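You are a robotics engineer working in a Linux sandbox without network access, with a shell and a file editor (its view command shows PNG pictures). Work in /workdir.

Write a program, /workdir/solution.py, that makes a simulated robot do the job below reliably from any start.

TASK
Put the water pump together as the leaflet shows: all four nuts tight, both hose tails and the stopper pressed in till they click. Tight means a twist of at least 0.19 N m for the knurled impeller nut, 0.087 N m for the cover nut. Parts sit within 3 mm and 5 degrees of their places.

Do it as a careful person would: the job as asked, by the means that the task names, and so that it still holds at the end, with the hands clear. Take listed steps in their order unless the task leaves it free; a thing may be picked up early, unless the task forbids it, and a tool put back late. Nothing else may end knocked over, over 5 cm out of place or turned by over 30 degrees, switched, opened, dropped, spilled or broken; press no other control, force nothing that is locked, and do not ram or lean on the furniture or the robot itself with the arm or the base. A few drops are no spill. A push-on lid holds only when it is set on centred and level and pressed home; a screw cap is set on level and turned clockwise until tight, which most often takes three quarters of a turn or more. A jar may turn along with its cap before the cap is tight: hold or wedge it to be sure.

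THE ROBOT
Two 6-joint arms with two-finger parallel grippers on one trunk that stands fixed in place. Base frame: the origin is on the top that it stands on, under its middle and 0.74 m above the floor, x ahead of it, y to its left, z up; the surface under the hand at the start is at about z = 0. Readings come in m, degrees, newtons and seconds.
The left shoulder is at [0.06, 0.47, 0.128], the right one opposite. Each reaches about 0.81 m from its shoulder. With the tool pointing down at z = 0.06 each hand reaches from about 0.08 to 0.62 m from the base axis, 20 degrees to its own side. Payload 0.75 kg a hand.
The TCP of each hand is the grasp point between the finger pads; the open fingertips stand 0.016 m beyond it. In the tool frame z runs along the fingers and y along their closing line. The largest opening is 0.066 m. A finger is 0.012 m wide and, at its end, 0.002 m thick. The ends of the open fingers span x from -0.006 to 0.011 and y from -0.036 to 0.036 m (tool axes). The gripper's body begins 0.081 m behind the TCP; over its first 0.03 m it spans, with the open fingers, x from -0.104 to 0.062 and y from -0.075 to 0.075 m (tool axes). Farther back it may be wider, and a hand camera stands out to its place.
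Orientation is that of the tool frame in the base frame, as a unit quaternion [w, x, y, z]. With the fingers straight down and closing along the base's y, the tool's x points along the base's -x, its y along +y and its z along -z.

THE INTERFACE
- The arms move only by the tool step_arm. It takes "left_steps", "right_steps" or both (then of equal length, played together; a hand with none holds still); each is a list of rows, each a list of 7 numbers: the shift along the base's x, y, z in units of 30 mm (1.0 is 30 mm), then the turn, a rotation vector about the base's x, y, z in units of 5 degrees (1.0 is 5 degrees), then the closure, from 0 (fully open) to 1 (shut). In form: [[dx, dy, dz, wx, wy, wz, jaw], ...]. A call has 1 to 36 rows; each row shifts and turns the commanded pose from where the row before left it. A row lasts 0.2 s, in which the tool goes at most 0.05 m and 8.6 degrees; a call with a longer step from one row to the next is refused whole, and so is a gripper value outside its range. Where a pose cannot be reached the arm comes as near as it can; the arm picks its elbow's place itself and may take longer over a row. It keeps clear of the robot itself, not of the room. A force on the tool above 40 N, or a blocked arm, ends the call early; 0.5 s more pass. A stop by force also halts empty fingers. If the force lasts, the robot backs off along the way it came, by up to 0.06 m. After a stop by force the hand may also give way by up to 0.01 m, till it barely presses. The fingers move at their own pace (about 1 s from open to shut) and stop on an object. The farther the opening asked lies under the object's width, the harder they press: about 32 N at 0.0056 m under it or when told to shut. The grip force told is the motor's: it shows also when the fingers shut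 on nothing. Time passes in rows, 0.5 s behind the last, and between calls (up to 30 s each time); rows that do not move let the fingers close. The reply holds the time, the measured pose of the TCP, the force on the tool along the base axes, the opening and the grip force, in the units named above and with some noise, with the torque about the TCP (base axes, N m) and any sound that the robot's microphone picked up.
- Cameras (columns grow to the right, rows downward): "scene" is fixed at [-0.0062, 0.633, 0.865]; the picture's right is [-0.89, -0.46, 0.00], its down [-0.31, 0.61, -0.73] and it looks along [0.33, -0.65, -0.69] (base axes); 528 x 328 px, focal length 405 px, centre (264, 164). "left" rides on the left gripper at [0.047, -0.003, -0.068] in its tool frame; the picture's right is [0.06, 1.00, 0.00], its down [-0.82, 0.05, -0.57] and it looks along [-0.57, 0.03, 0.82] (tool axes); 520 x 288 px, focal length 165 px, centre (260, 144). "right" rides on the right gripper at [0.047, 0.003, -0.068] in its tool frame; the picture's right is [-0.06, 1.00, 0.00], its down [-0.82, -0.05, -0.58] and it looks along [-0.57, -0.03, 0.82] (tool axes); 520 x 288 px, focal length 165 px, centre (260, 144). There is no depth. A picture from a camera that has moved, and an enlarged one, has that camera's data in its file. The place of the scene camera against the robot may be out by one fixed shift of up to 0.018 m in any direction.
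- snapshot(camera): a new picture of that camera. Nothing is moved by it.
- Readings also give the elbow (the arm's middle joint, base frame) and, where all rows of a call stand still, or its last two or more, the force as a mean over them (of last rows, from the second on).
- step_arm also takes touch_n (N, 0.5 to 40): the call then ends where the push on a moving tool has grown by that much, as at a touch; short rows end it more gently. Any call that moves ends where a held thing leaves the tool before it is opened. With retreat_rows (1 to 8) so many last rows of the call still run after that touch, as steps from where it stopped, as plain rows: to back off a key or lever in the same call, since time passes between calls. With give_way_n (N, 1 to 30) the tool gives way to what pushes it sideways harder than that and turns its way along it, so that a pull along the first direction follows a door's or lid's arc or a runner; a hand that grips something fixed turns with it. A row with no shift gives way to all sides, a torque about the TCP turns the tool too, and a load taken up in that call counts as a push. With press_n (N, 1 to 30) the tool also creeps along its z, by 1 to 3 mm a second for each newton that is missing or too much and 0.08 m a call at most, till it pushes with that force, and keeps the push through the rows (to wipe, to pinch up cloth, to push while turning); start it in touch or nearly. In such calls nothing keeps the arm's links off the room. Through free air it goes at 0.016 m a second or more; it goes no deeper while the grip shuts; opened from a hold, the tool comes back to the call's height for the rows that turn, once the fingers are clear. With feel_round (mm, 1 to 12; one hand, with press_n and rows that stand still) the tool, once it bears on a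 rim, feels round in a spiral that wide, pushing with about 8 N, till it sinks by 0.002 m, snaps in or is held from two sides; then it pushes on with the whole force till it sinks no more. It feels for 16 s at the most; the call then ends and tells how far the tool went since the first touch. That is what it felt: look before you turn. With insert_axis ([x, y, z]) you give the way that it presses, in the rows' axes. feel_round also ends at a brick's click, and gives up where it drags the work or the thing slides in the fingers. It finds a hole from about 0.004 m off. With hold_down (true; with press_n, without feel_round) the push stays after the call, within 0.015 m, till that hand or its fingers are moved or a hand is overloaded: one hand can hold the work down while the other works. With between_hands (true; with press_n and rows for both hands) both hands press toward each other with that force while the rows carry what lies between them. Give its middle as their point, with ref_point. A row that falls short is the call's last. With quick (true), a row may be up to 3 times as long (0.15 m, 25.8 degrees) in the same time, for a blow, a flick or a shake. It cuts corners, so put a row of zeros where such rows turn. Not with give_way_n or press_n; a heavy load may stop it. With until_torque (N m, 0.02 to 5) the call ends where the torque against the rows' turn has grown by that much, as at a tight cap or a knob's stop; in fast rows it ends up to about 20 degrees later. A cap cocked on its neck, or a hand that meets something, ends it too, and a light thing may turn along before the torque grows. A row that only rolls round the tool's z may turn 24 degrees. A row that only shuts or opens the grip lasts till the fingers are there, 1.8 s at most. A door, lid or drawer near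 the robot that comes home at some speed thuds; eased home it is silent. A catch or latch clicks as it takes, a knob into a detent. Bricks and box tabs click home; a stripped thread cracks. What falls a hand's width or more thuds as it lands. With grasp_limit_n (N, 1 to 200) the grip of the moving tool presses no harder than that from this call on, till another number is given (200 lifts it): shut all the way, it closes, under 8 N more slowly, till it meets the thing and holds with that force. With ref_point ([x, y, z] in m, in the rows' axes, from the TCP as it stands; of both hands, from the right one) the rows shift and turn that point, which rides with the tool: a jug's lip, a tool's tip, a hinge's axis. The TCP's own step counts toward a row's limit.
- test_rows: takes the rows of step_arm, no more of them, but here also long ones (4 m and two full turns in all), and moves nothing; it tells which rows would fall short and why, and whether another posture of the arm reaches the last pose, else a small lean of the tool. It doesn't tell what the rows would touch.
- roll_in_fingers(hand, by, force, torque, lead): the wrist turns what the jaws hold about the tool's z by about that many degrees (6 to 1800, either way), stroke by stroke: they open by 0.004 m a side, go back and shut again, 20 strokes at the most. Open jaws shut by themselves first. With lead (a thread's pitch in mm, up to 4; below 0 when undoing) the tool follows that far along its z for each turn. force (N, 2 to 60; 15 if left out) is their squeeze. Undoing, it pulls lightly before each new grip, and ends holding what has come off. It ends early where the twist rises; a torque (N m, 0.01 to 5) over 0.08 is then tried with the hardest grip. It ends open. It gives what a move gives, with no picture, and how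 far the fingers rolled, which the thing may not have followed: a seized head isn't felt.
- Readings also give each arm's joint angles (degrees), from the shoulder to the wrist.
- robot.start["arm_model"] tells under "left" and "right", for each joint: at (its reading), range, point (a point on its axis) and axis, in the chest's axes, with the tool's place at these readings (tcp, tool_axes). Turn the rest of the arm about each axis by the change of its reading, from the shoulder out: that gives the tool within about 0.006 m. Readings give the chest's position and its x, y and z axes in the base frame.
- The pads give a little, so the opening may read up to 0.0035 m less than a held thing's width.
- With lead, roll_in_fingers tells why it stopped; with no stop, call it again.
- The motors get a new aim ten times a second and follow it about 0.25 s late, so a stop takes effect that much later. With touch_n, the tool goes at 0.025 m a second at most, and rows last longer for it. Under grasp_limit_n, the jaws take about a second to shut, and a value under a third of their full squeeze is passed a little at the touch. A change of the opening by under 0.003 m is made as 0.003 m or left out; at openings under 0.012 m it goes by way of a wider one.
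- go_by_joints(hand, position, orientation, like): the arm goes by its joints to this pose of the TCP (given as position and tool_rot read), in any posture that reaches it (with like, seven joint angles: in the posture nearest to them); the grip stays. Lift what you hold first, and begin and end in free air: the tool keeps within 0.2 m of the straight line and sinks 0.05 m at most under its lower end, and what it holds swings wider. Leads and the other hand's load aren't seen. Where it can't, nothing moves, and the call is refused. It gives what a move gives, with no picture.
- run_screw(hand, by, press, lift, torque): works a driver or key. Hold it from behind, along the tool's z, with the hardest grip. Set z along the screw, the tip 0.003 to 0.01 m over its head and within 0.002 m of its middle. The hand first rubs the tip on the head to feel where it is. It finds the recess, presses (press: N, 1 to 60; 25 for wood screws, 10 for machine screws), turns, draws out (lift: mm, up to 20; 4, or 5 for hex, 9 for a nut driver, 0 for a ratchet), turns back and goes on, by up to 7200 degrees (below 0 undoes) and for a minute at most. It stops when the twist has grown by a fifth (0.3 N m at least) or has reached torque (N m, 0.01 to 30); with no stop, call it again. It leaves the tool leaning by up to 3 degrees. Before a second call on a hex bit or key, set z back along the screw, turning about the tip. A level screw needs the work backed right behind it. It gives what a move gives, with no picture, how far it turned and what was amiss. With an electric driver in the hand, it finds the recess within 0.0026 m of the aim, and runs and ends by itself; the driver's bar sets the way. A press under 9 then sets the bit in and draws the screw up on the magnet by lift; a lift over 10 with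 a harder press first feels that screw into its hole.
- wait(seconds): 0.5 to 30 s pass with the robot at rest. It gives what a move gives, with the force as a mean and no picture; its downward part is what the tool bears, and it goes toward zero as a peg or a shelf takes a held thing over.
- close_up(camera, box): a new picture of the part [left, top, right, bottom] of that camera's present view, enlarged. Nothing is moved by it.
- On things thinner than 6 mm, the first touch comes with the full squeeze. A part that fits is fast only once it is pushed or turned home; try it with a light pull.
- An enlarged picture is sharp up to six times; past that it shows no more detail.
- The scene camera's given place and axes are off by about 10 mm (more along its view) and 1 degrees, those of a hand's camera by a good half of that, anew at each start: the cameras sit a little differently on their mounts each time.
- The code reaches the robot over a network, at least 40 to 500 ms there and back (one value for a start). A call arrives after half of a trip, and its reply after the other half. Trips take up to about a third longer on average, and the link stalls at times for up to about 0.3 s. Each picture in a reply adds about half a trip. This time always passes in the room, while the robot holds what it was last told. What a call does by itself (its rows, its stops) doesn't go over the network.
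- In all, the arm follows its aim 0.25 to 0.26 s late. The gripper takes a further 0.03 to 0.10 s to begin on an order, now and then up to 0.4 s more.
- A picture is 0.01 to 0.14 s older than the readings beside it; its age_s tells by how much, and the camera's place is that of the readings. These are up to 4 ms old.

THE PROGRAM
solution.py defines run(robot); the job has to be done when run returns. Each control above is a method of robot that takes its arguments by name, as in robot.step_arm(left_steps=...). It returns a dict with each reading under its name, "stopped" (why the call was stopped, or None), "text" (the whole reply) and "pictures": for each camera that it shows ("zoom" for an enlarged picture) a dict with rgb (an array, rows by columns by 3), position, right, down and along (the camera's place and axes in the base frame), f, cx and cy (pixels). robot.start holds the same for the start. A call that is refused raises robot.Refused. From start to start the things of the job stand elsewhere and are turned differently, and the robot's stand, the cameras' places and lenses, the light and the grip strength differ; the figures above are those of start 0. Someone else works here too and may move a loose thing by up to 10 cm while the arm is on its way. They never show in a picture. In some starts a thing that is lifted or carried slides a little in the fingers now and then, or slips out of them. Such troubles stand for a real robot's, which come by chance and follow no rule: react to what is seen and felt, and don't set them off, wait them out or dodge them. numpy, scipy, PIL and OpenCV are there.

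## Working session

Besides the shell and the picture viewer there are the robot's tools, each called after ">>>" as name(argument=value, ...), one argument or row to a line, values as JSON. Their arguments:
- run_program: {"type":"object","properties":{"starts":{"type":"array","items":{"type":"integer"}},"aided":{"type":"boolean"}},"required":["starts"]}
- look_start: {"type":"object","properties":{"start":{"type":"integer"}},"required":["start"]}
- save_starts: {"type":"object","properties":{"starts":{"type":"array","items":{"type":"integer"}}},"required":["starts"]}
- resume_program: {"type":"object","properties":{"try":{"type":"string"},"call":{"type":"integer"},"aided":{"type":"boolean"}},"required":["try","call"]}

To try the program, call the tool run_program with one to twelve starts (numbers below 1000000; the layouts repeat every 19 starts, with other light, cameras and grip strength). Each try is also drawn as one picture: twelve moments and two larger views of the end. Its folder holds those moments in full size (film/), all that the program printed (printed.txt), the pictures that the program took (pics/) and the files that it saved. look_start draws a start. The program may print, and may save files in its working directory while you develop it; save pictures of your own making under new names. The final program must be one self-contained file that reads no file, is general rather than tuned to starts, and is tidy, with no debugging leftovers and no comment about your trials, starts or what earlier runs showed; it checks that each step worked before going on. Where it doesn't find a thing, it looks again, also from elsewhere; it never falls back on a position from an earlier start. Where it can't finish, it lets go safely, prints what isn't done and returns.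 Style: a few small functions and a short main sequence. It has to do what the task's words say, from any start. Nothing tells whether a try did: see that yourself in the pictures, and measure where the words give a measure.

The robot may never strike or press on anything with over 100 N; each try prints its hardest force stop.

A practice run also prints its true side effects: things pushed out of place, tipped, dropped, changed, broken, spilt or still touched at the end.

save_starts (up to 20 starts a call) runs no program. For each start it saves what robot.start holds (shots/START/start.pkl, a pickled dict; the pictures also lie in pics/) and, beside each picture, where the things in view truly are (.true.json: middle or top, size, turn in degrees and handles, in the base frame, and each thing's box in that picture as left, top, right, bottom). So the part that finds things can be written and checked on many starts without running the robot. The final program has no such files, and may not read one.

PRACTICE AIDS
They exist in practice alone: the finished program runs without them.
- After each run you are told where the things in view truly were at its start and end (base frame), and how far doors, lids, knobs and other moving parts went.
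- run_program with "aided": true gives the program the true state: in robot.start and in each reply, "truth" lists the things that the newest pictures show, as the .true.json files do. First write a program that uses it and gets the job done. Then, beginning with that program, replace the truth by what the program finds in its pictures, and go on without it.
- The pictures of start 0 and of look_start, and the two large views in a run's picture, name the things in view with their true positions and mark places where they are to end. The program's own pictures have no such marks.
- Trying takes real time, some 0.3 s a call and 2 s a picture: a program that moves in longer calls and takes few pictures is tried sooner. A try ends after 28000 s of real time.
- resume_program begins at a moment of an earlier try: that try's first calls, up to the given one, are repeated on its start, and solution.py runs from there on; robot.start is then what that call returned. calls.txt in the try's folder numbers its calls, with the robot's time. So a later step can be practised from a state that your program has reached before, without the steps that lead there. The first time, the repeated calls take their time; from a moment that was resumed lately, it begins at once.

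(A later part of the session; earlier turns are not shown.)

```bash
cd /workdir && ls && wc -l src/* dev/*.py && cat src/a_geom.py src/b_fit.py
```

```text
dev
pics
runs
shots
solution.py
src
start0
tab.py
  117 src/a_geom.py
  178 src/b_fit.py
   60 src/c_parts.py
  200 src/d_arm.py
  117 src/e_plan.py
   72 src/f_look.py
  162 src/g_handle.py
   31 dev/armfit.py
   10 dev/build.py
   88 dev/common.py
   38 dev/dbg.py
   10 dev/e1.py
   11 dev/e2.py
   24 dev/e3.py
   17 dev/e4.py
   18 dev/e5.py
    7 dev/e6.py
   18 dev/lagfit.py
   10 dev/m1.py
   17 dev/m2.py
   31 dev/m3.py
   18 dev/m4.py
    6 dev/m5.py
    6 dev/m6.py
   18 dev/m7.py
   13 dev/m8.py
   25 dev/m9.py
   17 dev/meas_cover.py
   33 dev/meas_fing.py
   10 dev/meas_motor.py
   25 dev/meas_parts.py
   15 dev/mont.py
    9 dev/off.py
   11 dev/plot.py
   10 dev/showlog.py
   49 dev/tools.py
  114 dev/vis0.py
   79 dev/xlib.py
 1694 total
"""Assembles the water pump as its leaflet shows, with two soft arms and their hand cameras."""
from itertools import product

import cv2
import numpy as np
from numpy.linalg import inv, norm
from scipy.optimize import least_squares
from scipy.spatial.transform import Rotation

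MM = 1e-3
UP = np.array([0.0, 0.0, 1.0])
RNG = np.random.default_rng(0)


class Failed(Exception):
    """A step did not work."""


# ---------------------------------------------------------------- poses

def pose(at=(0, 0, 0), turn=(0, 0, 0)):
    """4 x 4 pose(s) from a place and a rotation vector in degrees."""
    at, turn = np.broadcast_arrays(np.asarray(at, float), np.asarray(turn, float))
    T = np.zeros(at.shape[:-1] + (4, 4))
    T[..., :3, :3] = Rotation.from_rotvec(turn.reshape(-1, 3), degrees=True).as_matrix().reshape(at.shape + (3,))
    T[..., :3, 3], T[..., 3, 3] = at, 1
    return T


def spin(degrees):
    return pose(turn=np.multiply.outer(degrees, UP))


def rise(height):
    return pose(np.multiply.outer(height, UP))


def carry(T, points):
    return np.asarray(points, float) @ np.swapaxes(T[..., :3, :3], -1, -2) + (T[:3, 3] if T.ndim == 2 else T[:, None, :3, 3])


def gap(A, B):
    """Shift (mm) and turn (degrees) that lead from pose A to pose B, along the base axes."""
    turn = Rotation.from_matrix(B[..., :3, :3] @ np.swapaxes(A[..., :3, :3], -1, -2)).as_rotvec(degrees=True)
    return np.concatenate([(B - A)[..., :3, 3] / MM, turn], -1)


def nudge(T, step):
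    """The inverse of gap: T shifted, and turned about its own origin."""
    step = np.asarray(step, float)
    out = pose(turn=step[..., 3:]) @ T
    out[..., :3, 3] = T[..., :3, 3] + step[..., :3] * MM
    return out


def aligned(T, axis=UP):
    """T turned the shortest way, about its own origin, till its z lies along the axis."""
    normal = np.cross(T[:3, 2], axis)
    return nudge(T, np.r_[0, 0, 0, normal / (norm(normal) + 1e-12) * angle(T[:3, 2], axis)])


def angle(a, b):
    return np.degrees(np.arctan2(norm(np.cross(a, b), axis=-1), np.sum(a * np.asarray(b), -1)))


def bearing(v):
    return np.degrees(np.arctan2(v[1], v[0]))


def ray(degrees):
    return np.stack([np.cos(np.radians(degrees)), np.sin(np.radians(degrees)), 0 * np.asarray(degrees)], -1)


# ---------------------------------------------------------------- arm kinematics

UPPER_ARM, FOREARM, HAND = 0.3059, 0.3000, 0.1997
WRIST_TO_TOOL = np.array([[0, 0, 1], [0, 1, 0], [-1, 0, 0.0]])
JOINT_LOW = np.array([-165, -85, 15, -165, 8, -170])
JOINT_HIGH = np.array([165, 78, 160, 165, 122, 170])


def forward(q):
    """Elbow, wrist and tool pose, from the shoulder, for rows of six joint angles."""
    q = np.atleast_2d(q)
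    upper = Rotation.from_euler("ZY", q[:, :2], degrees=True)
    fore = Rotation.from_euler("ZY", np.c_[q[:, 0], q[:, 1] + q[:, 2] - 90], degrees=True)
    elbow = upper.apply([0, 0, UPPER_ARM])
    wrist = elbow + fore.apply([FOREARM, 0, 0])
    T = np.tile(np.eye(4), (len(q), 1, 1))
    T[:, :3, :3] = (fore * Rotation.from_euler("XYX", q[:, 3:], degrees=True)).as_matrix() @ WRIST_TO_TOOL
    T[:, :3, 3] = wrist + HAND * T[:, :3, 2]
    return elbow, wrist, T


def backward(T):
    """Joint angles, elbow up, for tool poses seen from the shoulder; out of reach gives a straight elbow."""
    T = T.reshape(-1, 4, 4)
    wrist = T[:, :3, 3] - HAND * T[:, :3, 2]
    d = norm(wrist, axis=1)
    pan = np.arctan2(wrist[:, 1], wrist[:, 0])
    bend = np.arccos(np.clip((d * d - UPPER_ARM ** 2 - FOREARM ** 2) / (2 * UPPER_ARM * FOREARM), -1, 1))
    lift = np.arccos(wrist[:, 2] / d) - np.arctan2(FOREARM * np.sin(bend), UPPER_ARM + FOREARM * np.cos(bend))
    fore = Rotation.from_euler("ZY", np.c_[pan, lift + bend - np.pi / 2]).as_matrix()
    M = np.swapaxes(fore, 1, 2) @ T[:, :3, :3] @ WRIST_TO_TOOL.T
    return np.degrees(np.c_[pan, lift, bend, np.arctan2(M[:, 1, 0], -M[:, 2, 0]),
                            np.arccos(np.clip(M[:, 0, 0], -1, 1)), np.arctan2(M[:, 0, 1], M[:, 0, 2])])


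def joint_room(q):
    """Degrees left to the nearest joint limit."""
    return np.minimum(q - JOINT_LOW, JOINT_HIGH - q).min(-1)


def leaning(heading, lean, roll=0):
    """Tool pointing down, its fingertips swung toward the heading, the camera on the near side if roll is 0."""
    return spin(heading) @ pose(turn=np.multiply.outer(180 - np.asarray(lean), [0, 1, 0])) @ spin(roll)


# ---------------------------------------------------------------- shapes and their fit to pictures

class Shape:
    """A solid made of turned bodies. A body is (x, y, sides, profile); sides is 0 for a round one.

    A profile runs from below outward, up and inward. Each corner reads "radius height paint" (mm; the paint is
    that of the next face), with a "~" behind it where no clear edge shows."""

    def __init__(self, *bodies, lines=()):
        faces, self.paint, self.blocks, edges = [], [], [], [self.line(*line) for line in lines]
        for x, y, sides, text in bodies:
            profile = [entry.split() for entry in text.split(",")]
            corner = np.array([entry[:2] for entry in profile], float)
            out = np.diff(corner, axis=0)[:, ::-1] * [1, -1]
            out /= norm(out, axis=1, keepdims=True)
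            for i, (r, z) in enumerate(corner):
                if i < len(out):
                    faces.append([x, y, r, z, *corner[i + 1], sides])
                    self.paint.append(profile[i][2])
                    if corner[i + 1, 1] > z + 1:
                        widest = max(r, corner[i + 1, 0]) * (1.1 if sides else 1)
                        self.blocks.append(np.array([x, y, corner[:, 0].min() or -99, widest, z, corner[i + 1, 1]]) * MM)
                if r > 0 and profile[i][-1] != "~":
                    edges.append(self.rim(np.array([x, y, z]), r, sides, out[max(i - 1, 0)], out[min(i, len(out) - 1)]))
                if sides and i < len(out) and out[i, 0] > 0.99:
                    edges += [self.line(p + z * UP, p + corner[i + 1, 1] * UP, ray(a - 30), ray(a + 30))
                              for a in range(30, 390, 60) for p in [[x, y, 0] + ray(a) * r * 1.1547]]
        self.faces = np.array(faces, float).reshape(-1, 7) * MM
        self.fixed = np.concatenate(edges, 1)
        self.middle = (self.fixed[0].min(0) + self.fixed[0].max(0)) / 2
        self.radius = norm(self.fixed[0] - self.middle, axis=1).max()

    @staticmethod
    def line(a, b, left=(1, 0, 0), right=(-1, 0, 0)):
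        """Samples of a straight edge: place, direction and the normals of the two faces that meet there."""
        a, b = np.array(a, float), np.array(b, float)
        places = np.linspace(a, b, int(norm(b - a) / 1.2) + 3)[1:-1] * MM
        return np.array(np.broadcast_arrays(places, (b - a) / norm(b - a), left, right))

    @staticmethod
    def rim(centre, r, sides, before, after):
        count = 6 * int(np.clip(r * 0.8, 3, 20))
        around = (np.arange(count) + 0.5) * 360 / count
        facing = np.round(around / 60) * 60 if sides else around
        places = centre + ray(around) * r / np.cos(np.radians(around - facing))[:, None]
        return np.array([places * MM, ray(facing + 90), *[ray(facing) * n[0] + UP * n[1] for n in (before, after)]])

    def edges(self, eye):
        """Samples of the sharp edges, and of the outlines of round walls as seen from the eye."""
        f = self.faces
        x, y, r0, z0, r1, z1 = f[(f[:, 5] - f[:, 3] > 2.5 * MM) & (f[:, 6] == 0), :6].T[:, :, None, None]
        slope, along = (r1 - r0) / (z1 - z0), np.linspace(0.1, 0.9, 7)
        half = np.arccos(np.clip((r0 + slope * (eye[2] - z0)) / np.hypot(eye[0] - x, eye[1] - y), -1, 1))
        around = np.arctan2(eye[1] - y, eye[0] - x) + half * np.array([[1], [-1]]) + 0 * along
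        c, s, r = np.cos(around), np.sin(around), r0 + along * (r1 - r0)
        rows = [(x + r * c, y + r * s, z0 + along * (z1 - z0)), (slope * c, slope * s, 1), (c, s, -slope), (c, s, -slope)]
        outline = np.array([np.stack(np.broadcast_arrays(*row), -1).reshape(-1, 3) for row in rows])
        return np.concatenate([self.fixed, outline], 1)

    def distance(self, points):
        """A lower bound of each point's distance from the solid; negative inside."""
        x, y, bore, wide, low, high = np.array(self.blocks).T[:, :, None]
        r, z = np.hypot(points[:, 0] - x, points[:, 1] - y), points[:, 2]
        return np.maximum(np.maximum(r - wide, bore - r), np.maximum(low - z, z - high)).min(0)

    def cast(self, origin, way):
        """For each ray, where (in units of its way) it first meets the solid, and on which face."""
        if not len(self.faces):
            return np.full(len(way), np.inf), np.zeros(len(way), int)
        x, y, r0, z0, r1, z1 = self.faces.T[:6, :, None]
        ox, oy, oz = np.broadcast_to(origin, way.shape).T
        ox, oy, (dx, dy, dz), flat = ox - x, oy - y, way.T, z0 == z1
        with np.errstate(all="ignore"):
            slope = np.where(flat, 0, (r1 - r0) / (z1 - z0))
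            r = r0 + slope * (oz - z0)
            a, b = dx * dx + dy * dy - (slope * dz) ** 2, ox * dx + oy * dy - slope * dz * r
            root = np.sqrt(b * b - a * (ox * ox + oy * oy - r * r))
            t = (z0 - oz) / dz
            r = np.hypot(ox + t * dx, oy + t * dy)
            first = np.where(flat & (t > 0) & ((r - r0) * (r - r1) <= 0), t, np.inf)
            for t in ((-b - root) / a, (-b + root) / a):
                z = oz + t * dz
                first = np.where(~flat & (t > 0) & ((z - z0) * (z - z1) <= 0) & (t < first), t, first)
        return first.min(0), first.argmin(0)


class View:
    """A picture with the pose of its camera. Screens are (shape, pose) of things that may hide others."""

    def __init__(self, picture, T, fingers=()):
        self.rgb, self.f, self.T = picture["rgb"], picture["f"], T
        self.centre = np.array([picture["cx"], picture["cy"]]) - 0.5
        self.size = np.array(self.rgb.shape[1::-1])
        self.tone = cv2.GaussianBlur(np.sqrt(self.rgb.astype(np.float32)) * 16, (0, 0), 0.8)
        self.fingers, self.screens = fingers, []

    def pixels(self, points):
        seen = carry(inv(self.T), points)
        return self.f * seen[..., :2] / np.maximum(seen[..., 2:], 1e-3) + self.centre

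    def rays(self, pixels):
        return np.concatenate([(pixels - self.centre) / self.f, np.ones_like(pixels[..., :1])], -1) @ self.T[:3, :3].T

    def on_plane(self, pixels, height):
        way = self.rays(np.asarray(pixels, float))
        return self.T[:3, 3] + way * (height - self.T[2, 3]) / np.minimum(way[..., 2:], -1e-3)

    def shows(self, points):
        """Which points lie in the picture and behind neither a finger nor a screen."""
        px, eye = self.pixels(points), self.T[:3, 3]
        clear = np.all((px > 3) & (px < self.size - 4), 1)
        for planes in self.fingers:
            start, end = planes[:, :3] @ eye + planes[:, 3], points @ planes[:, :3].T + planes[:, 3]
            t = start / (start - end + 1e-12)
            clear &= np.where(end < start, t, 0).max(1) >= np.where(end >= start, t, 1).min(1).clip(max=1)
        for shape, T in self.screens:
            local = carry(inv(T), points)
            clear &= shape.cast(local, carry(inv(T), eye) - local)[0] > 1
        return clear

    def match(self, shape, T, reach):
        """Looks for the shape's visible edges near where pose T puts them.

        Gives the model points, the pixels found, the edges' normals in the picture and weights from 0 to 1."""
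        eye = carry(inv(T), self.T[:3, 3])
        place, way, left, right = shape.edges(eye)
        sight = (eye - place) / norm(eye - place, axis=1, keepdims=True)
        keep = np.flatnonzero(np.maximum((left * sight).sum(1), (right * sight).sum(1)) > -0.01)
        lifted = (place + (left + right) * 0.15 * MM)[keep]
        keep = keep[(shape.cast(lifted, eye - lifted)[0] > 1) & self.shows(carry(T, lifted))]
        if not len(keep):
            return np.zeros((0, 3)), np.zeros((0, 2)), np.zeros((0, 2)), np.zeros(0)
        px = self.pixels(carry(T, place[keep]))
        along = self.pixels(carry(T, place[keep] + way[keep] * 1e-4)) - px
        along /= norm(along, axis=1, keepdims=True) + 1e-12
        across, steps = along[:, ::-1] * [-1, 1], np.arange(-reach - 2.0, reach + 3)
        line = px[:, None] + across[:, None] * steps[:, None]
        profile = sum(cv2.remap(self.tone, (line + side * along[:, None]).astype(np.float32), None, cv2.INTER_LINEAR,
                                borderMode=cv2.BORDER_REPLICATE) for side in (-1.5, 0, 1.5)) / 3
        slope = norm(profile[:, 2:] - profile[:, :-2], axis=2) / 2
        mid = slope[:, 1:-1]
        peak = (mid >= slope[:, :-2]) & (mid >= slope[:, 2:])
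        j = (peak * (np.minimum(mid, 12) + 0.1 * mid) * np.exp(-(steps[2:-2] / reach) ** 2)).argmax(1)
        i = np.arange(len(j))
        a, b, c = slope[i, j], slope[i, j + 1], slope[i, j + 2]
        offset = steps[j + 2] + np.clip(0.5 * (a - c) / np.minimum(a - 2 * b + c, -1e-6), -0.5, 0.5)
        return place[keep], px + across * offset[:, None], across, np.clip((b - 1.5) / 5, 0, 1) * peak[i, j]


def fit(views, shape, T, spread, reaches=(14, 9, 6, 4, 3), prior=None):
    """Moves pose T till the shape's edges lie on those in the pictures; spread (mm, degrees) is its doubt.

    Gives the pose and the share of the visible edges that were found."""
    prior, stiff = T if prior is None else prior, np.diag(np.asarray(spread, float) ** -2)
    for reach in reaches:
        found = [view.match(shape, T, reach) for view in views]
        for _ in range(2):
            H, g, hits = stiff.copy(), stiff @ gap(T, prior), []
            for view, (place, px, across, weight) in zip(views, found):
                world = carry(T, place)
                seen = carry(inv(view.T), world)
                miss = ((px - view.f * seen[:, :2] / seen[:, 2:] - view.centre) * across).sum(1)
                pull = np.c_[across, -(across * seen[:, :2]).sum(1) / seen[:, 2]] * view.f / seen[:, 2:] @ view.T[:3, :3].T
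                J = np.c_[pull * MM, np.radians(np.cross(world - T[:3, 3], pull))]
                w = weight / (1 + (3.5 * miss / reach) ** 2) ** 1.5 / (reach / 2) ** 2
                H, g = H + J.T @ (J * w[:, None]), g + J.T @ (w * miss)
                hits.append(weight * np.exp(-(miss / 1.2) ** 2))
            T = nudge(T, np.linalg.solve(H, g))
    hits = np.concatenate(hits)
    return T, hits.sum() / max(len(hits), 20)


def best_fit(views, shape, T, spread, tries=8, **how):
    """The best of several fits that begin round pose T."""
    starts = [T] + [nudge(T, RNG.normal(size=6) * spread * 0.7) for _ in range(tries - 1)]
    return max((fit(views, shape, start, spread, prior=T, **how) for start in starts), key=lambda f: f[1])
```

```bash
cd /workdir && cat src/c_parts.py src/d_arm.py
```

```text
# ---------------------------------------------------------------- the things of the job

STUDS = ray(np.array([0, 120, 240])) * 49
SOCKETS = {"black tail": (0, 17.45), "orange tail": (0, -17.45), "stopper": (24, 0)}
BOARD_TOP, FLANGE_TOP = 0.012, 0.137

MOTOR = Shape((0, 0, 0, "0 -12 blue, 58 -12 blue, 58 0 blue, 0 0"),
              (0, 0, 0, "5 0 any ~, 5 34.6 metal, 4 34.6 metal ~, 4 46 metal ~, 3 47 metal, 0 47"),
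              *[(x, y, 0, "3 0 metal ~, 3 29 metal ~, 2 30 metal, 0 30") for x, y, _ in STUDS])
RING = Shape((0, 0, 0, "5.35 0 black, 15 0 black, 15 4.8 black, 13.15 4.8 white, 13.15 9 white, 5.35 9 any, 5.35 0 ~"))
SEAL = Shape((0, 0, 0, "5.3 0 black, 12 0 black, 12 4.5 any, 11 5 any ~, 11 10.8 any ~, 12 10.8 metal, 12 14 metal,"
                       "5.3 14 any, 5.3 0 ~"))
IMPELLER = Shape((0, 0, 0, "5.3 0 brass, 28.5 0 brass, 28.5 8.5 brass, 10.5 8.5 brass, 10.5 14 brass, 5.3 14 any, 5.3 0 ~"))
KNURLED = Shape((0, 0, 0, "4.15 0 metal, 12.8 0 metal, 12.8 11 metal, 4.15 11 any, 4.15 0 ~"))
GASKET = Shape((0, 0, 0, "35.6 0 red, 58 0 red, 58 3 red, 35.6 3 red, 35.6 0 ~"),
               *[(x, y, 0, "3.5 3.01 any ~, 3.4 3.01") for x, y, _ in STUDS])
COVER = Shape((0, 0, 0, "0 0 blue, 58 0 blue, 58 7.4 blue, 34.4 7.4 blue, 34.4 50 blue, 0 50"),
              *[(0, y, 0, "13.5 50 blue, 13.5 67.8 blue, 9.25 67.8 any, 9.25 52 ~") for y in (17.45, -17.45)],
              (24, 0, 0, "7.05 50 blue, 7.05 67.8 blue, 4.1 67.8 any, 4.1 52 ~"),
              *[(x, y, 0, "3.35 7.41 any ~, 3.25 7.41") for x, y, _ in STUDS])
NUT = Shape((0, 0, 6, "0 0 metal, 5 0 metal, 5 18 metal, 0 18"), (0, 0, 0, "3.15 -0.01 any, 3.2 -0.01 ~"),
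            (0, 0, 0, "3.2 18.01 any ~, 3.15 18.01"))
STOPPER = Shape((0, 0, 0, "0 0 yellow, 3 0 yellow, 4 1.5 yellow ~, 4 16 yellow, 7 16 yellow, 7 30 yellow, 0 30"))
STRAINER = Shape((0, 0, 0, "9 0 metal, 12.5 0 any, 12.5 29 metal, 10.5 32 metal, 0 32"))


def hose_tail(paint):
    return Shape((0, 0, 0, "5 0 P, 7.5 0 P, 9 2 P ~, 9 16".replace("P", paint)),
                 (0, 0, 6, "0 16 P, 12 16 P, 12 24 P, 0 24".replace("P", paint)),
                 (0, 0, 0, "8 24 P, 7 32.7 P ~, 8 32.7 P, 6.7 41.3 P ~, 7.7 41.3 P, 6.4 50 P, 5 50".replace("P", paint)))


def finger_edges(width):
    """The edges of both fingers that their own camera sees against the table."""
    lines = []
    for side in (-1, 1):
        y = width / MM / 2
        lines += [[(4.9 + 0.207 * d, side * (y + 1.75 + 0.438 * d), -d) for d in (1, 22)],
                  [(-4.9 - 0.355 * d, side * (y - 0.07 + 0.1 * d), -d) for d in (1, 22)],
                  [(x, side * y, 0) for x in (-4.2, 4.2)]]
    return Shape(lines=lines)


def finger_planes(width):
    """Each finger, a little enlarged, as the planes that bound it (inside is negative)."""
    return [np.array([[0, 0, 1, -0.8 * MM], [1, 0, 0.21, -5.7 * MM], [-1, 0, 0.36, -5.7 * MM],
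                      [0, -side, -0.1, width / 2 - 0.8 * MM], [0, side, 0.45, -width / 2 - 2.6 * MM]])
            for side in (-1, 1)]


def hand_points(width):
    """Points on the hand, each with the room (last column) that it needs round it."""
    fingers = [(x * (4.9 + (0.207 if x > 0 else 0.355) * d), side * (width / MM / 2 + y), -d, d / 12)
               for d in (0, 5, 10, 16, 23, 31, 40, 55, 75) for x in (-1, 0, 1) for side in (-1, 1)
               for y in (0.1 * d, 1.75 + 0.44 * d)]
    body = product((-38, 0, 30), (-75, -38, 0, 38, 75), (-97, -130), [10])
    bracket = product((-68, -97), (-25, 25), (-106, -150), [10])
    camera = product([60], (-22, 22), (-79, -105), [10])
    return np.array([*fingers, *body, *bracket, *camera, (0, 0, -180, 45)]) * MM

# ---------------------------------------------------------------- one arm

FULL_OPENING = 0.066
USUAL_SAG = np.array([0, -1.7, -0.5, 0, 0, 0])
USUAL_FRICTION = np.array([0.08, 1.15, 0.4, 0.1, 0.15, 0.1])
TIP = np.array([2.5, 0, 16, 0, 0, 0])


class Arm:
    """One arm. The hand's frame lies between the fingertips; the trim makes up for what the motors misread."""

    def __init__(self, robot, side):
        self.robot, self.side, start = robot, side, robot.start
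        self.shoulder = np.add(start["chest position"], start["arm_model"][side]["point"][1])
        self.read(start)
        picture = start["pictures"][side]
        self.mount = inv(self.tool) @ self.camera_pose(picture)
        self.focal, self.frame = picture["f"], np.array(picture["rgb"].shape[1::-1])
        self.lens = inv(nudge(np.eye(4), TIP)) @ self.mount
        self.trim, self.sag, self.friction = np.zeros(14), USUAL_SAG, USUAL_FRICTION
        self.command, self.aim, self.bias, self.way = self.q, self.q, np.zeros(6), np.zeros(6)
        self.jaw, self.adrift = 0.0, True
        self.held, self.hold, self.sightings = None, None, []

    def read(self, reply):
        self.reply, self.width = reply, reply[self.side + "_width"]
        w, x, y, z = reply[self.side + "_tool_rot"]
        self.tool = pose(reply[self.side + "_position"], Rotation.from_quat([x, y, z, w]).as_rotvec(degrees=True))
        self.q = backward(pose(-self.shoulder) @ self.tool)[0]

    @staticmethod
    def camera_pose(picture):
        axes = np.c_[picture["right"], picture["down"], picture["along"]]
        return pose(picture["position"], Rotation.from_matrix(axes).as_rotvec(degrees=True))

    def frames(self, trim):
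        return pose(self.shoulder + trim[11:] * MM), nudge(np.eye(4), TIP + trim[5:11]), np.r_[trim[:5], 0]

    def hands(self, q, trim=None):
        """True poses of the hand at rows of joint readings."""
        base, tip, offset = self.frames(self.trim if trim is None else trim)
        return base @ forward(q + offset)[2] @ tip

    def joints(self, T):
        """Joint readings at which the hand truly has these poses."""
        base, tip, offset = self.frames(self.trim)
        return backward(inv(base) @ T @ inv(tip)) - offset

    @property
    def hand(self):
        return self.hands(self.q)[0]

    def send(self, commands, rest=0, **options):
        """Plays joint commands as rows, split where a row would be too long."""
        commands, rows = [self.command, *commands], []
        for a, b in zip(commands, commands[1:]):
            step = gap(*forward([a, b])[2])
            only_roll = np.abs(b - a)[:5].max() < 1e-6
            count = int(max(norm(step[:3]) / 42, norm(step[3:]) / (22 if only_roll else 7.8))) + 1
            T = forward(np.linspace(a, b, count + 1))[2]
            rows += [[*row, self.jaw] for row in (gap(T[:-1], T[1:]) / [30, 30, 30, 5, 5, 5]).tolist()]
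        rows += [[0.0] * 6 + [self.jaw]] * rest
        self.command = commands[-1]
        for i in range(0, len(rows), 36):
            self.read(self.robot.step_arm(**{self.side + "_steps": rows[i:i + 36]}, **options))
            if self.reply["stopped"]:
                self.aim, self.bias, self.way, self.adrift = self.q, np.zeros(6), np.zeros(6), True
                self.command = self.lead(self.q)
                raise Failed(f"the {self.side} arm was stopped: {self.reply['stopped']}")

    def anchor(self):
        """Rows only tell steps; this sets the commanded pose itself, so that it is known. Needs free air."""
        T = pose(self.shoulder) @ forward(self.command)[2][0]
        x, y, z, w = Rotation.from_matrix(T[:3, :3]).as_quat().tolist()
        self.read(self.robot.go_by_joints(hand=self.side, position=T[:3, 3].tolist(), orientation=[w, x, y, z],
                                          like=list(self.reply[self.side + "_joint angles"])))
        self.adrift = False

    @staticmethod
    def load(q):
        """How the joints' sag and friction scale: the shoulder's grow as the arm stretches."""
        elbow, wrist, T = forward(q)
        lever = np.hypot(*(0.4 * elbow + 0.6 * wrist + 0.6 * T[:, :3, 3])[0, :2])
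        return np.array([[1, lever, 1, 1, 1, 1], [1, lever + 0.3, 1, 1, 1, 1]])

    def lead(self, q):
        """The command that brings the joints to q against gravity, and against friction the way they move."""
        return q + self.bias + (self.load(q) * [self.sag, self.way * self.friction]).sum(0)

    def drive(self, path, learn=False, settle=False):
        """Leads the joints along the path. In free air, learns their sag and friction from the error left.

        Settling takes the push against friction off again, so that the joints then hold still."""
        commands, turned, run = [], self.aim, np.zeros(6)
        for q in path:
            moved = np.abs(q - turned) > 0.08
            way = np.where(moved, np.sign(q - turned), self.way)
            run = run * (way == self.way) + moved * np.abs(q - turned)
            self.way, turned = way, np.where(moved, q, turned)
            commands.append(self.lead(q))
        self.aim = path[-1]
        if settle:
            self.way = np.zeros(6)
            commands += [commands[-1]] * 2 + [self.lead(self.aim)] * 2
        self.send(commands)
        if learn:
            step = 0.15 * np.clip(self.aim + self.bias - self.q, -1, 1) * (run > 1) * [0, 1, 1, 0, 0, 0] / self.load(self.q)
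            self.sag, self.friction = self.sag + step[0], self.friction + 0.5 * self.way * step[1]

    def line(self, start, end, pace):
        """The joint path that takes the hand straight from one pose to another by at most so many mm a row."""
        step = gap(start, end)
        count = int(max(norm(step[:3]), 3 * norm(step[3:])) / pace) + 1
        path = self.joints(np.array([nudge(start, step * (i + 1) / count) for i in range(count)]))
        if joint_room(path).min() < -3 or np.abs(np.diff([*self.joints(start), *path], axis=0)).max() > 40:
            raise Failed(f"the {self.side} arm does not reach")
        return list(path)

    def glide(self, T, pace=4, learn=False):
        """Moves the hand straight to pose T; gives what is left of the way."""
        self.drive(self.line(self.hands(self.aim)[0], T, pace), learn)
        return gap(self.hand, T)

    def rates(self, point):
        """How a point that rides with the hand moves for a degree of each joint."""
        at, *moved = self.hands(self.q + np.r_[[np.zeros(6)], np.eye(6) * 0.1]) @ point
        return gap(at, np.array(moved)) * 10

    def arrive(self, T, point=np.eye(4), within=1.0, depth=1.0):
        """Glides to pose T, till a point that rides with the hand is in its place. Gives the miss that is left.

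        The joints stick and slip in small moves, so a miss is mended by a new run-up. The shoulder and the pan may
        not move at all; half of their error is left to the other joints."""
        back, weight = gap(T, self.hands(self.aim)[0])[:3], np.array([1, 1, 1, 0.05, 0.05, 0.5])
        back = pose(back / norm(back) * 0.012) @ T
        self.drive(self.line(self.hands(self.aim)[0], T, 3), settle=True)
        for tries in range(24):
            miss, rates = gap(self.hand @ point, T @ point), self.rates(point)
            aside = norm((miss - rates[1] * miss[2] / rates[1, 2])[:2])
            if aside < within + 0.025 * tries and abs(miss[2]) < depth + 0.08 * tries:
                break
            outer = np.linalg.lstsq((rates[2:] * weight).T, miss * weight)[0]
            self.bias = np.clip(self.bias + (self.aim - self.q + np.r_[0, 0, outer]) / min(2.5 + tries, 6), -1.5, 1.5)
            self.drive(self.line(T, back, 6) + self.line(back, T, 3), settle=True)
        print("   hops", tries, aside)
        return gap(self.hand @ point, T @ point)

    def sink(self, depth):
        """Lowers the hand by so many mm with the shoulder alone, so that no other joint slips."""
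        step = np.eye(6)[1] * depth / -self.rates(np.eye(4))[1, 2]
        self.drive(self.aim + np.outer([0.25, 0.5, 0.75, 1], step))

    def relax(self):
        """Commands the joints to where they are, so that the hand does not push."""
        self.aim, self.bias, self.way = self.q, np.zeros(6), np.zeros(6)
        self.send([self.lead(self.q)])

    def roll(self, degrees):
        """Turns the last joint alone."""
        self.aim = self.aim + np.eye(6)[5] * degrees
        self.send([self.command + np.eye(6)[5] * degrees])

    def open(self, width):
        self.jaw = float(np.clip(1 - width / FULL_OPENING, 0, 1))
        self.send([], rest=1)

    def shut(self, force):
        self.jaw = 1.0
        self.read(self.robot.step_arm(**{self.side + "_steps": [[0.0] * 6 + [1.0]] * 2}, grasp_limit_n=force))

    def view(self, point, radius):
        """An enlarged picture of the ball round a point of the room."""
        seen = carry(inv(self.hand @ self.lens), point)
        size, depth = self.frame, max(seen[2], 0.02)
        half = size / size[1] * np.clip(self.focal * radius * norm(seen) / depth ** 2, 24, size[1] / 2)
        centre = np.clip(self.focal * seen[:2] / depth + size / 2, half, size - half)
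        box = np.clip(np.round([*centre - half, *centre + half]), 0, [*size, *size]).astype(int).tolist()
        picture = self.robot.close_up(camera=self.side, box=box)["pictures"]["zoom"]
        self.q = backward(pose(-self.shoulder) @ self.camera_pose(picture) @ inv(self.mount))[0]
        view = View(picture, self.hand @ self.lens, [planes @ inv(self.hand) for planes in finger_planes(self.width)])
        view.q = self.q
        return view

    def learn_lens(self):
        """Finds how the camera sits against the fingers, from pictures of them at two openings."""
        views, shapes = [], []
        for width in (0.03, FULL_OPENING):
            self.open(width)
            self.send([], rest=2)
            view = self.view(self.hand[:3, 3], 0.033)
            view.T, view.fingers = self.lens, []
            views.append(view)
            shapes.append(finger_edges(self.width))
        spread = np.array([6, 6, 6, 0.5, 0.5, 0.5])
        T, share = best_fit(views[:1], shapes[0], np.eye(4), spread, tries=40, reaches=(24, 16, 10, 6, 4, 3))
        T, share = fit(views[1:], shapes[1], T, spread, prior=np.eye(4), reaches=(8, 5, 4, 3))
        if share < 0.6:
            raise Failed(f"the {self.side} camera does not show its fingers")
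        self.lens = inv(T) @ self.lens
```

```bash
cd /workdir && cat src/e_plan.py src/f_look.py
```

```text
# ---------------------------------------------------------------- the bench, and ways through it

TRUNK = Shape((0, 0, 0, "0 0 any, 60 0 any, 60 70 any, 35 70 any, 35 900 any, 0 900"))
ARM_BASE = Shape((0, 0, 0, "0 0 any, 100 0 any, 100 25 any, 55 25 any, 55 180 any, 0 180"))
MOTOR_BODY = Shape((0, 0, 0, "0 -125 any, 56 -125 any, 56 -12 any, 0 -12"))
MOTOR_BOXES = [((0, 0, -0.119), (0.07, 0.07, 0.006)), ((-0.055, 0, -0.06), (0.025, 0.035, 0.03))]
LEAFLET_BOX = (0.318, 0.13, 0.005), (0.1, 0.215, 0.145)


def box_distance(points, T, middle, half):
    return (np.abs(carry(inv(T), points) - middle) - half).max(1)


class Thing:
    """A part: its shape, how it is gripped (heights on its axis, opening) and its pose T once that is known."""

    def __init__(self, name, shape, width=0, heights=(), turns=range(0, 360, 15), reach=0, force=200):
        self.name, self.shape, self.width, self.force = name, shape, width * MM, force
        self.heights, self.turns, self.reach = heights, turns, reach
        self.T, self.seat, self.let_go, self.bite = None, None, 0, 2.5

    @property
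    def middle(self):
        return carry(self.T, self.shape.middle)

    @property
    def opening(self):
        return min(self.width + 0.012, FULL_OPENING)

    def grips(self, leans):
        """Poses of the hand in the part's frame, and a cost for each: a deep, upright grip is best."""
        turn, lean, height, depth, flip = np.array(list(product(
            self.turns, leans, self.heights, (4, 2, 0), (0, 180) if self.reach else [0])), float).T
        place = pose(np.c_[0 * turn, 0 * turn + self.reach, height] * MM)
        cost = np.abs(lean) / 40 + (4 - depth) / 2 + np.abs(height - self.heights[0]) / 3
        return spin(turn) @ place @ leaning(0, lean, flip) @ rise(depth * MM), cost


class Bench:
    """All that is known of the work place."""

    def __init__(self, robot):
        self.robot, self.arms = robot, [Arm(robot, side) for side in ("left", "right")]
        self.motor, self.things, self.board, self.site = Thing("motor", MOTOR), [], None, None
        self.boxes = []

    def solids(self, skip=()):
        held = [arm.held for arm in self.arms]
        return [(t.shape, t.T) for t in [self.motor, *self.things] if t.T is not None and t not in skip and t not in held]

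    def distance(self, points, skip=()):
        """How far points are from the table and from all that stands on it."""
        d = points[:, 2].copy()
        solids = self.solids(skip) + [(TRUNK, np.eye(4))] + [(ARM_BASE, pose(a.shoulder * [1, 1, 0])) for a in self.arms]
        boxes = ([self.board] if self.board else []) + self.boxes
        if self.motor.T is not None:
            solids.append((MOTOR_BODY, self.motor.T))
            boxes += [(self.motor.T, *box) for box in MOTOR_BOXES] + [(self.site, *LEAFLET_BOX)]
        for shape, T in solids:
            near = norm(points - carry(T, shape.middle), axis=1) < shape.radius + 0.07
            d[near] = np.minimum(d[near], shape.distance(carry(inv(T), points[near])))
        return np.min([d] + [box_distance(points, *box) for box in boxes], 0)

    def room(self, arm, T, width, skip=(), load=False):
        """The least clearance (m) of hand, forearm and load at each pose of the hand."""
        T, points = T.reshape(-1, 4, 4), hand_points(width)
        if load and arm.held:
            outline = carry(arm.hold, arm.held.shape.fixed[0][::5])
            points = np.r_[points, np.c_[outline, np.zeros(len(outline))]]
        elbow, wrist, _ = forward(arm.joints(T))
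        links = arm.shoulder + np.stack([wrist + (elbow - wrist) * u for u in (0, 0.2, 0.4)], 1)
        world = np.concatenate([carry(T, points[:, :3]), links], 1)
        return (self.distance(world.reshape(-1, 3), skip).reshape(len(T), -1) - np.r_[points[:, 3], [0.05] * 3]).min(1)

    def path(self, arm, corners):
        """The joint path through these corners in steps of a row, or None if it passes too near something."""
        path = [corners[0]]
        for a, b in zip(corners, corners[1:]):
            step = gap(*arm.hands(np.array([a, b])))
            path += list(np.linspace(a, b, int(max(norm(step[:3]) / 26, np.abs(b - a).max() / 6)) + 2)[1:])
        T = arm.hands(np.array(path))
        room = self.room(arm, T, arm.width, load=True)
        from_ends = [room[i] + 0.25 * norm(T[:, :3, 3] - T[i, :3, 3], axis=1) for i in (0, -1)]
        return np.array(path[1:]) if np.all(room > np.min(from_ends, 0).clip(max=0.03) - 0.004) else None

    def travel(self, arm, q):
        """Takes the arm to these joint angles, by raised corners where the straight way is not free."""
        routes = [[arm.aim, q]]
        for spread in np.linspace(2, 16, 150):
            swing = RNG.normal(size=(2, 6)) * [1, 0, 1, 0, 1, 0] * spread - RNG.uniform(0, 2.5, (2, 1)) * spread * np.eye(6)[1]
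            routes.append([arm.aim, *np.clip([arm.aim, q] + swing, JOINT_LOW, JOINT_HIGH), q])
        for route in routes:
            path = self.path(arm, route)
            if path is not None:
                arm.bias = np.zeros(6)
                arm.drive(path, learn=not arm.adrift)
                return arm.anchor() if arm.adrift else None
        raise Failed(f"no free way for the {arm.side} arm")

    def park(self, arm):
        self.travel(arm, np.array([np.copysign(12, arm.shoulder[1]), -22, 92, 0, 95, 0]))

    def go(self, arm, T):
        """Takes this hand to pose T, and the other one out of its way."""
        for other in self.arms:
            if other is not arm and other.q[0] * np.sign(other.shoulder[1]) < 8:
                self.park(other)
        self.travel(arm, arm.joints(T)[0])

    def merit(self, arm, T, width, skip=()):
        """Rates poses of the hand by their clearance and joint room; at -inf they are unfit."""
        shape, T = T.shape[:-2], T.reshape(-1, 4, 4)
        slack, room = joint_room(arm.joints(T)), np.zeros(len(T))
        if np.any(slack > 2):
            room[slack > 2] = self.room(arm, T[slack > 2], width, skip) / MM
        return np.where(room > 0.6, -2 / np.maximum(room, 0.1) - 12 / np.maximum(slack, 1), -np.inf).reshape(shape)

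# ---------------------------------------------------------------- looking

def doubt(shift, height, tilt, turn):
    return np.array([shift, shift, height, tilt, tilt, turn], float)


def viewpoints(bench, arm, point, distances, leans=(0, 15, 30, 45)):
    """Free poses of the hand from which its camera sees the point clear of the fingers."""
    heading = bearing(point - arm.shoulder)
    turn, lean, roll, distance = np.array(list(product(range(-60, 61, 30), leans, range(-90, 91, 45), distances))).T
    T = leaning(heading + turn, lean, roll)
    T[:, :3, 3] = point - carry(T, [arm.lens[:3, 3]])[:, 0] - distance[:, None] * (T[:, :3, :3] @ [-0.29, 0, 0.957])
    return T[(joint_room(arm.joints(T)) > 12) & (bench.room(arm, T, FULL_OPENING, load=True) > 0.02)]


def nearest(arm, poses):
    if not len(poses):
        raise Failed(f"the {arm.side} arm has no place to look from")
    return poses[np.abs(arm.joints(poses) - arm.q).sum(1).argmin()]


def look(bench, arm, thing, T=None, margin=0.008):
    """A close-up of a thing, with all that may hide it as screens."""
    T = thing.T if T is None else T
    view = arm.view(carry(T, thing.shape.middle), thing.shape.radius + margin)
    view.screens = [s for s in bench.solids([thing]) if norm(s[1][:3, 3] - T[:3, 3]) < 0.2]
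    if arm.held and arm.held is not thing:
        view.screens.append((arm.held.shape, arm.hand @ arm.hold))
    return view


def fit_trims(bench):
    """Fits both arms' trims, and the motor's place on the board, to all sightings of the motor."""
    spread = np.r_[np.tile([2.5] * 5 + [3, 3, 3, 1.5, 1.5, 3, 6, 6, 6], 2), 50, 50, 10]

    def motor(x):
        return nudge(bench.motor.T, [x[28], x[29], 0, 0, 0, x[30]])

    def misses(x):
        rows = [x / spread]
        for arm, trim in zip(bench.arms, (x[:14], x[14:28])):
            if arm.sightings:
                q, seen = map(np.array, zip(*arm.sightings))
                rows.append((gap(arm.hands(q, trim) @ arm.lens @ seen, motor(x)) / np.repeat([0.3, 0.12], 3)).ravel())
        return np.concatenate(rows)
    result = least_squares(misses, np.r_[bench.arms[0].trim, bench.arms[1].trim, 0, 0, 0], loss="soft_l1", f_scale=2)
    bench.arms[0].trim, bench.arms[1].trim, bench.motor.T = result.x[:14], result.x[14:28], motor(result.x)
    return result.fun[31:].reshape(-1, 6)


def calibrate(bench, arm):
    """Looks at the motor from several sides, and learns from that where the hand truly is."""
    motor = bench.motor
    for i in range(12):
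        poses = viewpoints(bench, arm, motor.middle, [0.16 if i else 0.21], leans=(0, 20, 40))
        if arm.sightings:
            unlike = norm((arm.joints(poses)[:, None] - [q for q, _ in arm.sightings]) * [2, 2, 2, 1, 1, 0.7], axis=2).min(1)
            poses = poses[[np.argsort(unlike)[int(len(poses) * RNG.uniform(0.85, 0.99))]]]
        bench.go(arm, nearest(arm, poses))
        wide = len(arm.sightings) < 3
        view = look(bench, arm, motor, margin=0.02 if wide else 0)
        T, share = best_fit([view], MOTOR, motor.T, doubt(10, 8, 3, 5) if wide else doubt(3, 3, 1, 1.5),
                            tries=40 if wide else 10, reaches=(24, 16, 10, 6, 4, 3))
        NOTE(bench, view, [(MOTOR, T)], f"calib {share:.2f} {gap(motor.T, T)}")
        if share > 0.55:
            arm.sightings.append((view.q, inv(view.T) @ T))
            res = fit_trims(bench)
        if len(arm.sightings) >= 7:
            print(arm.side, arm.trim, np.sqrt((res**2).mean(0)))
            return
    raise Failed(f"the {arm.side} camera does not find the motor")
```

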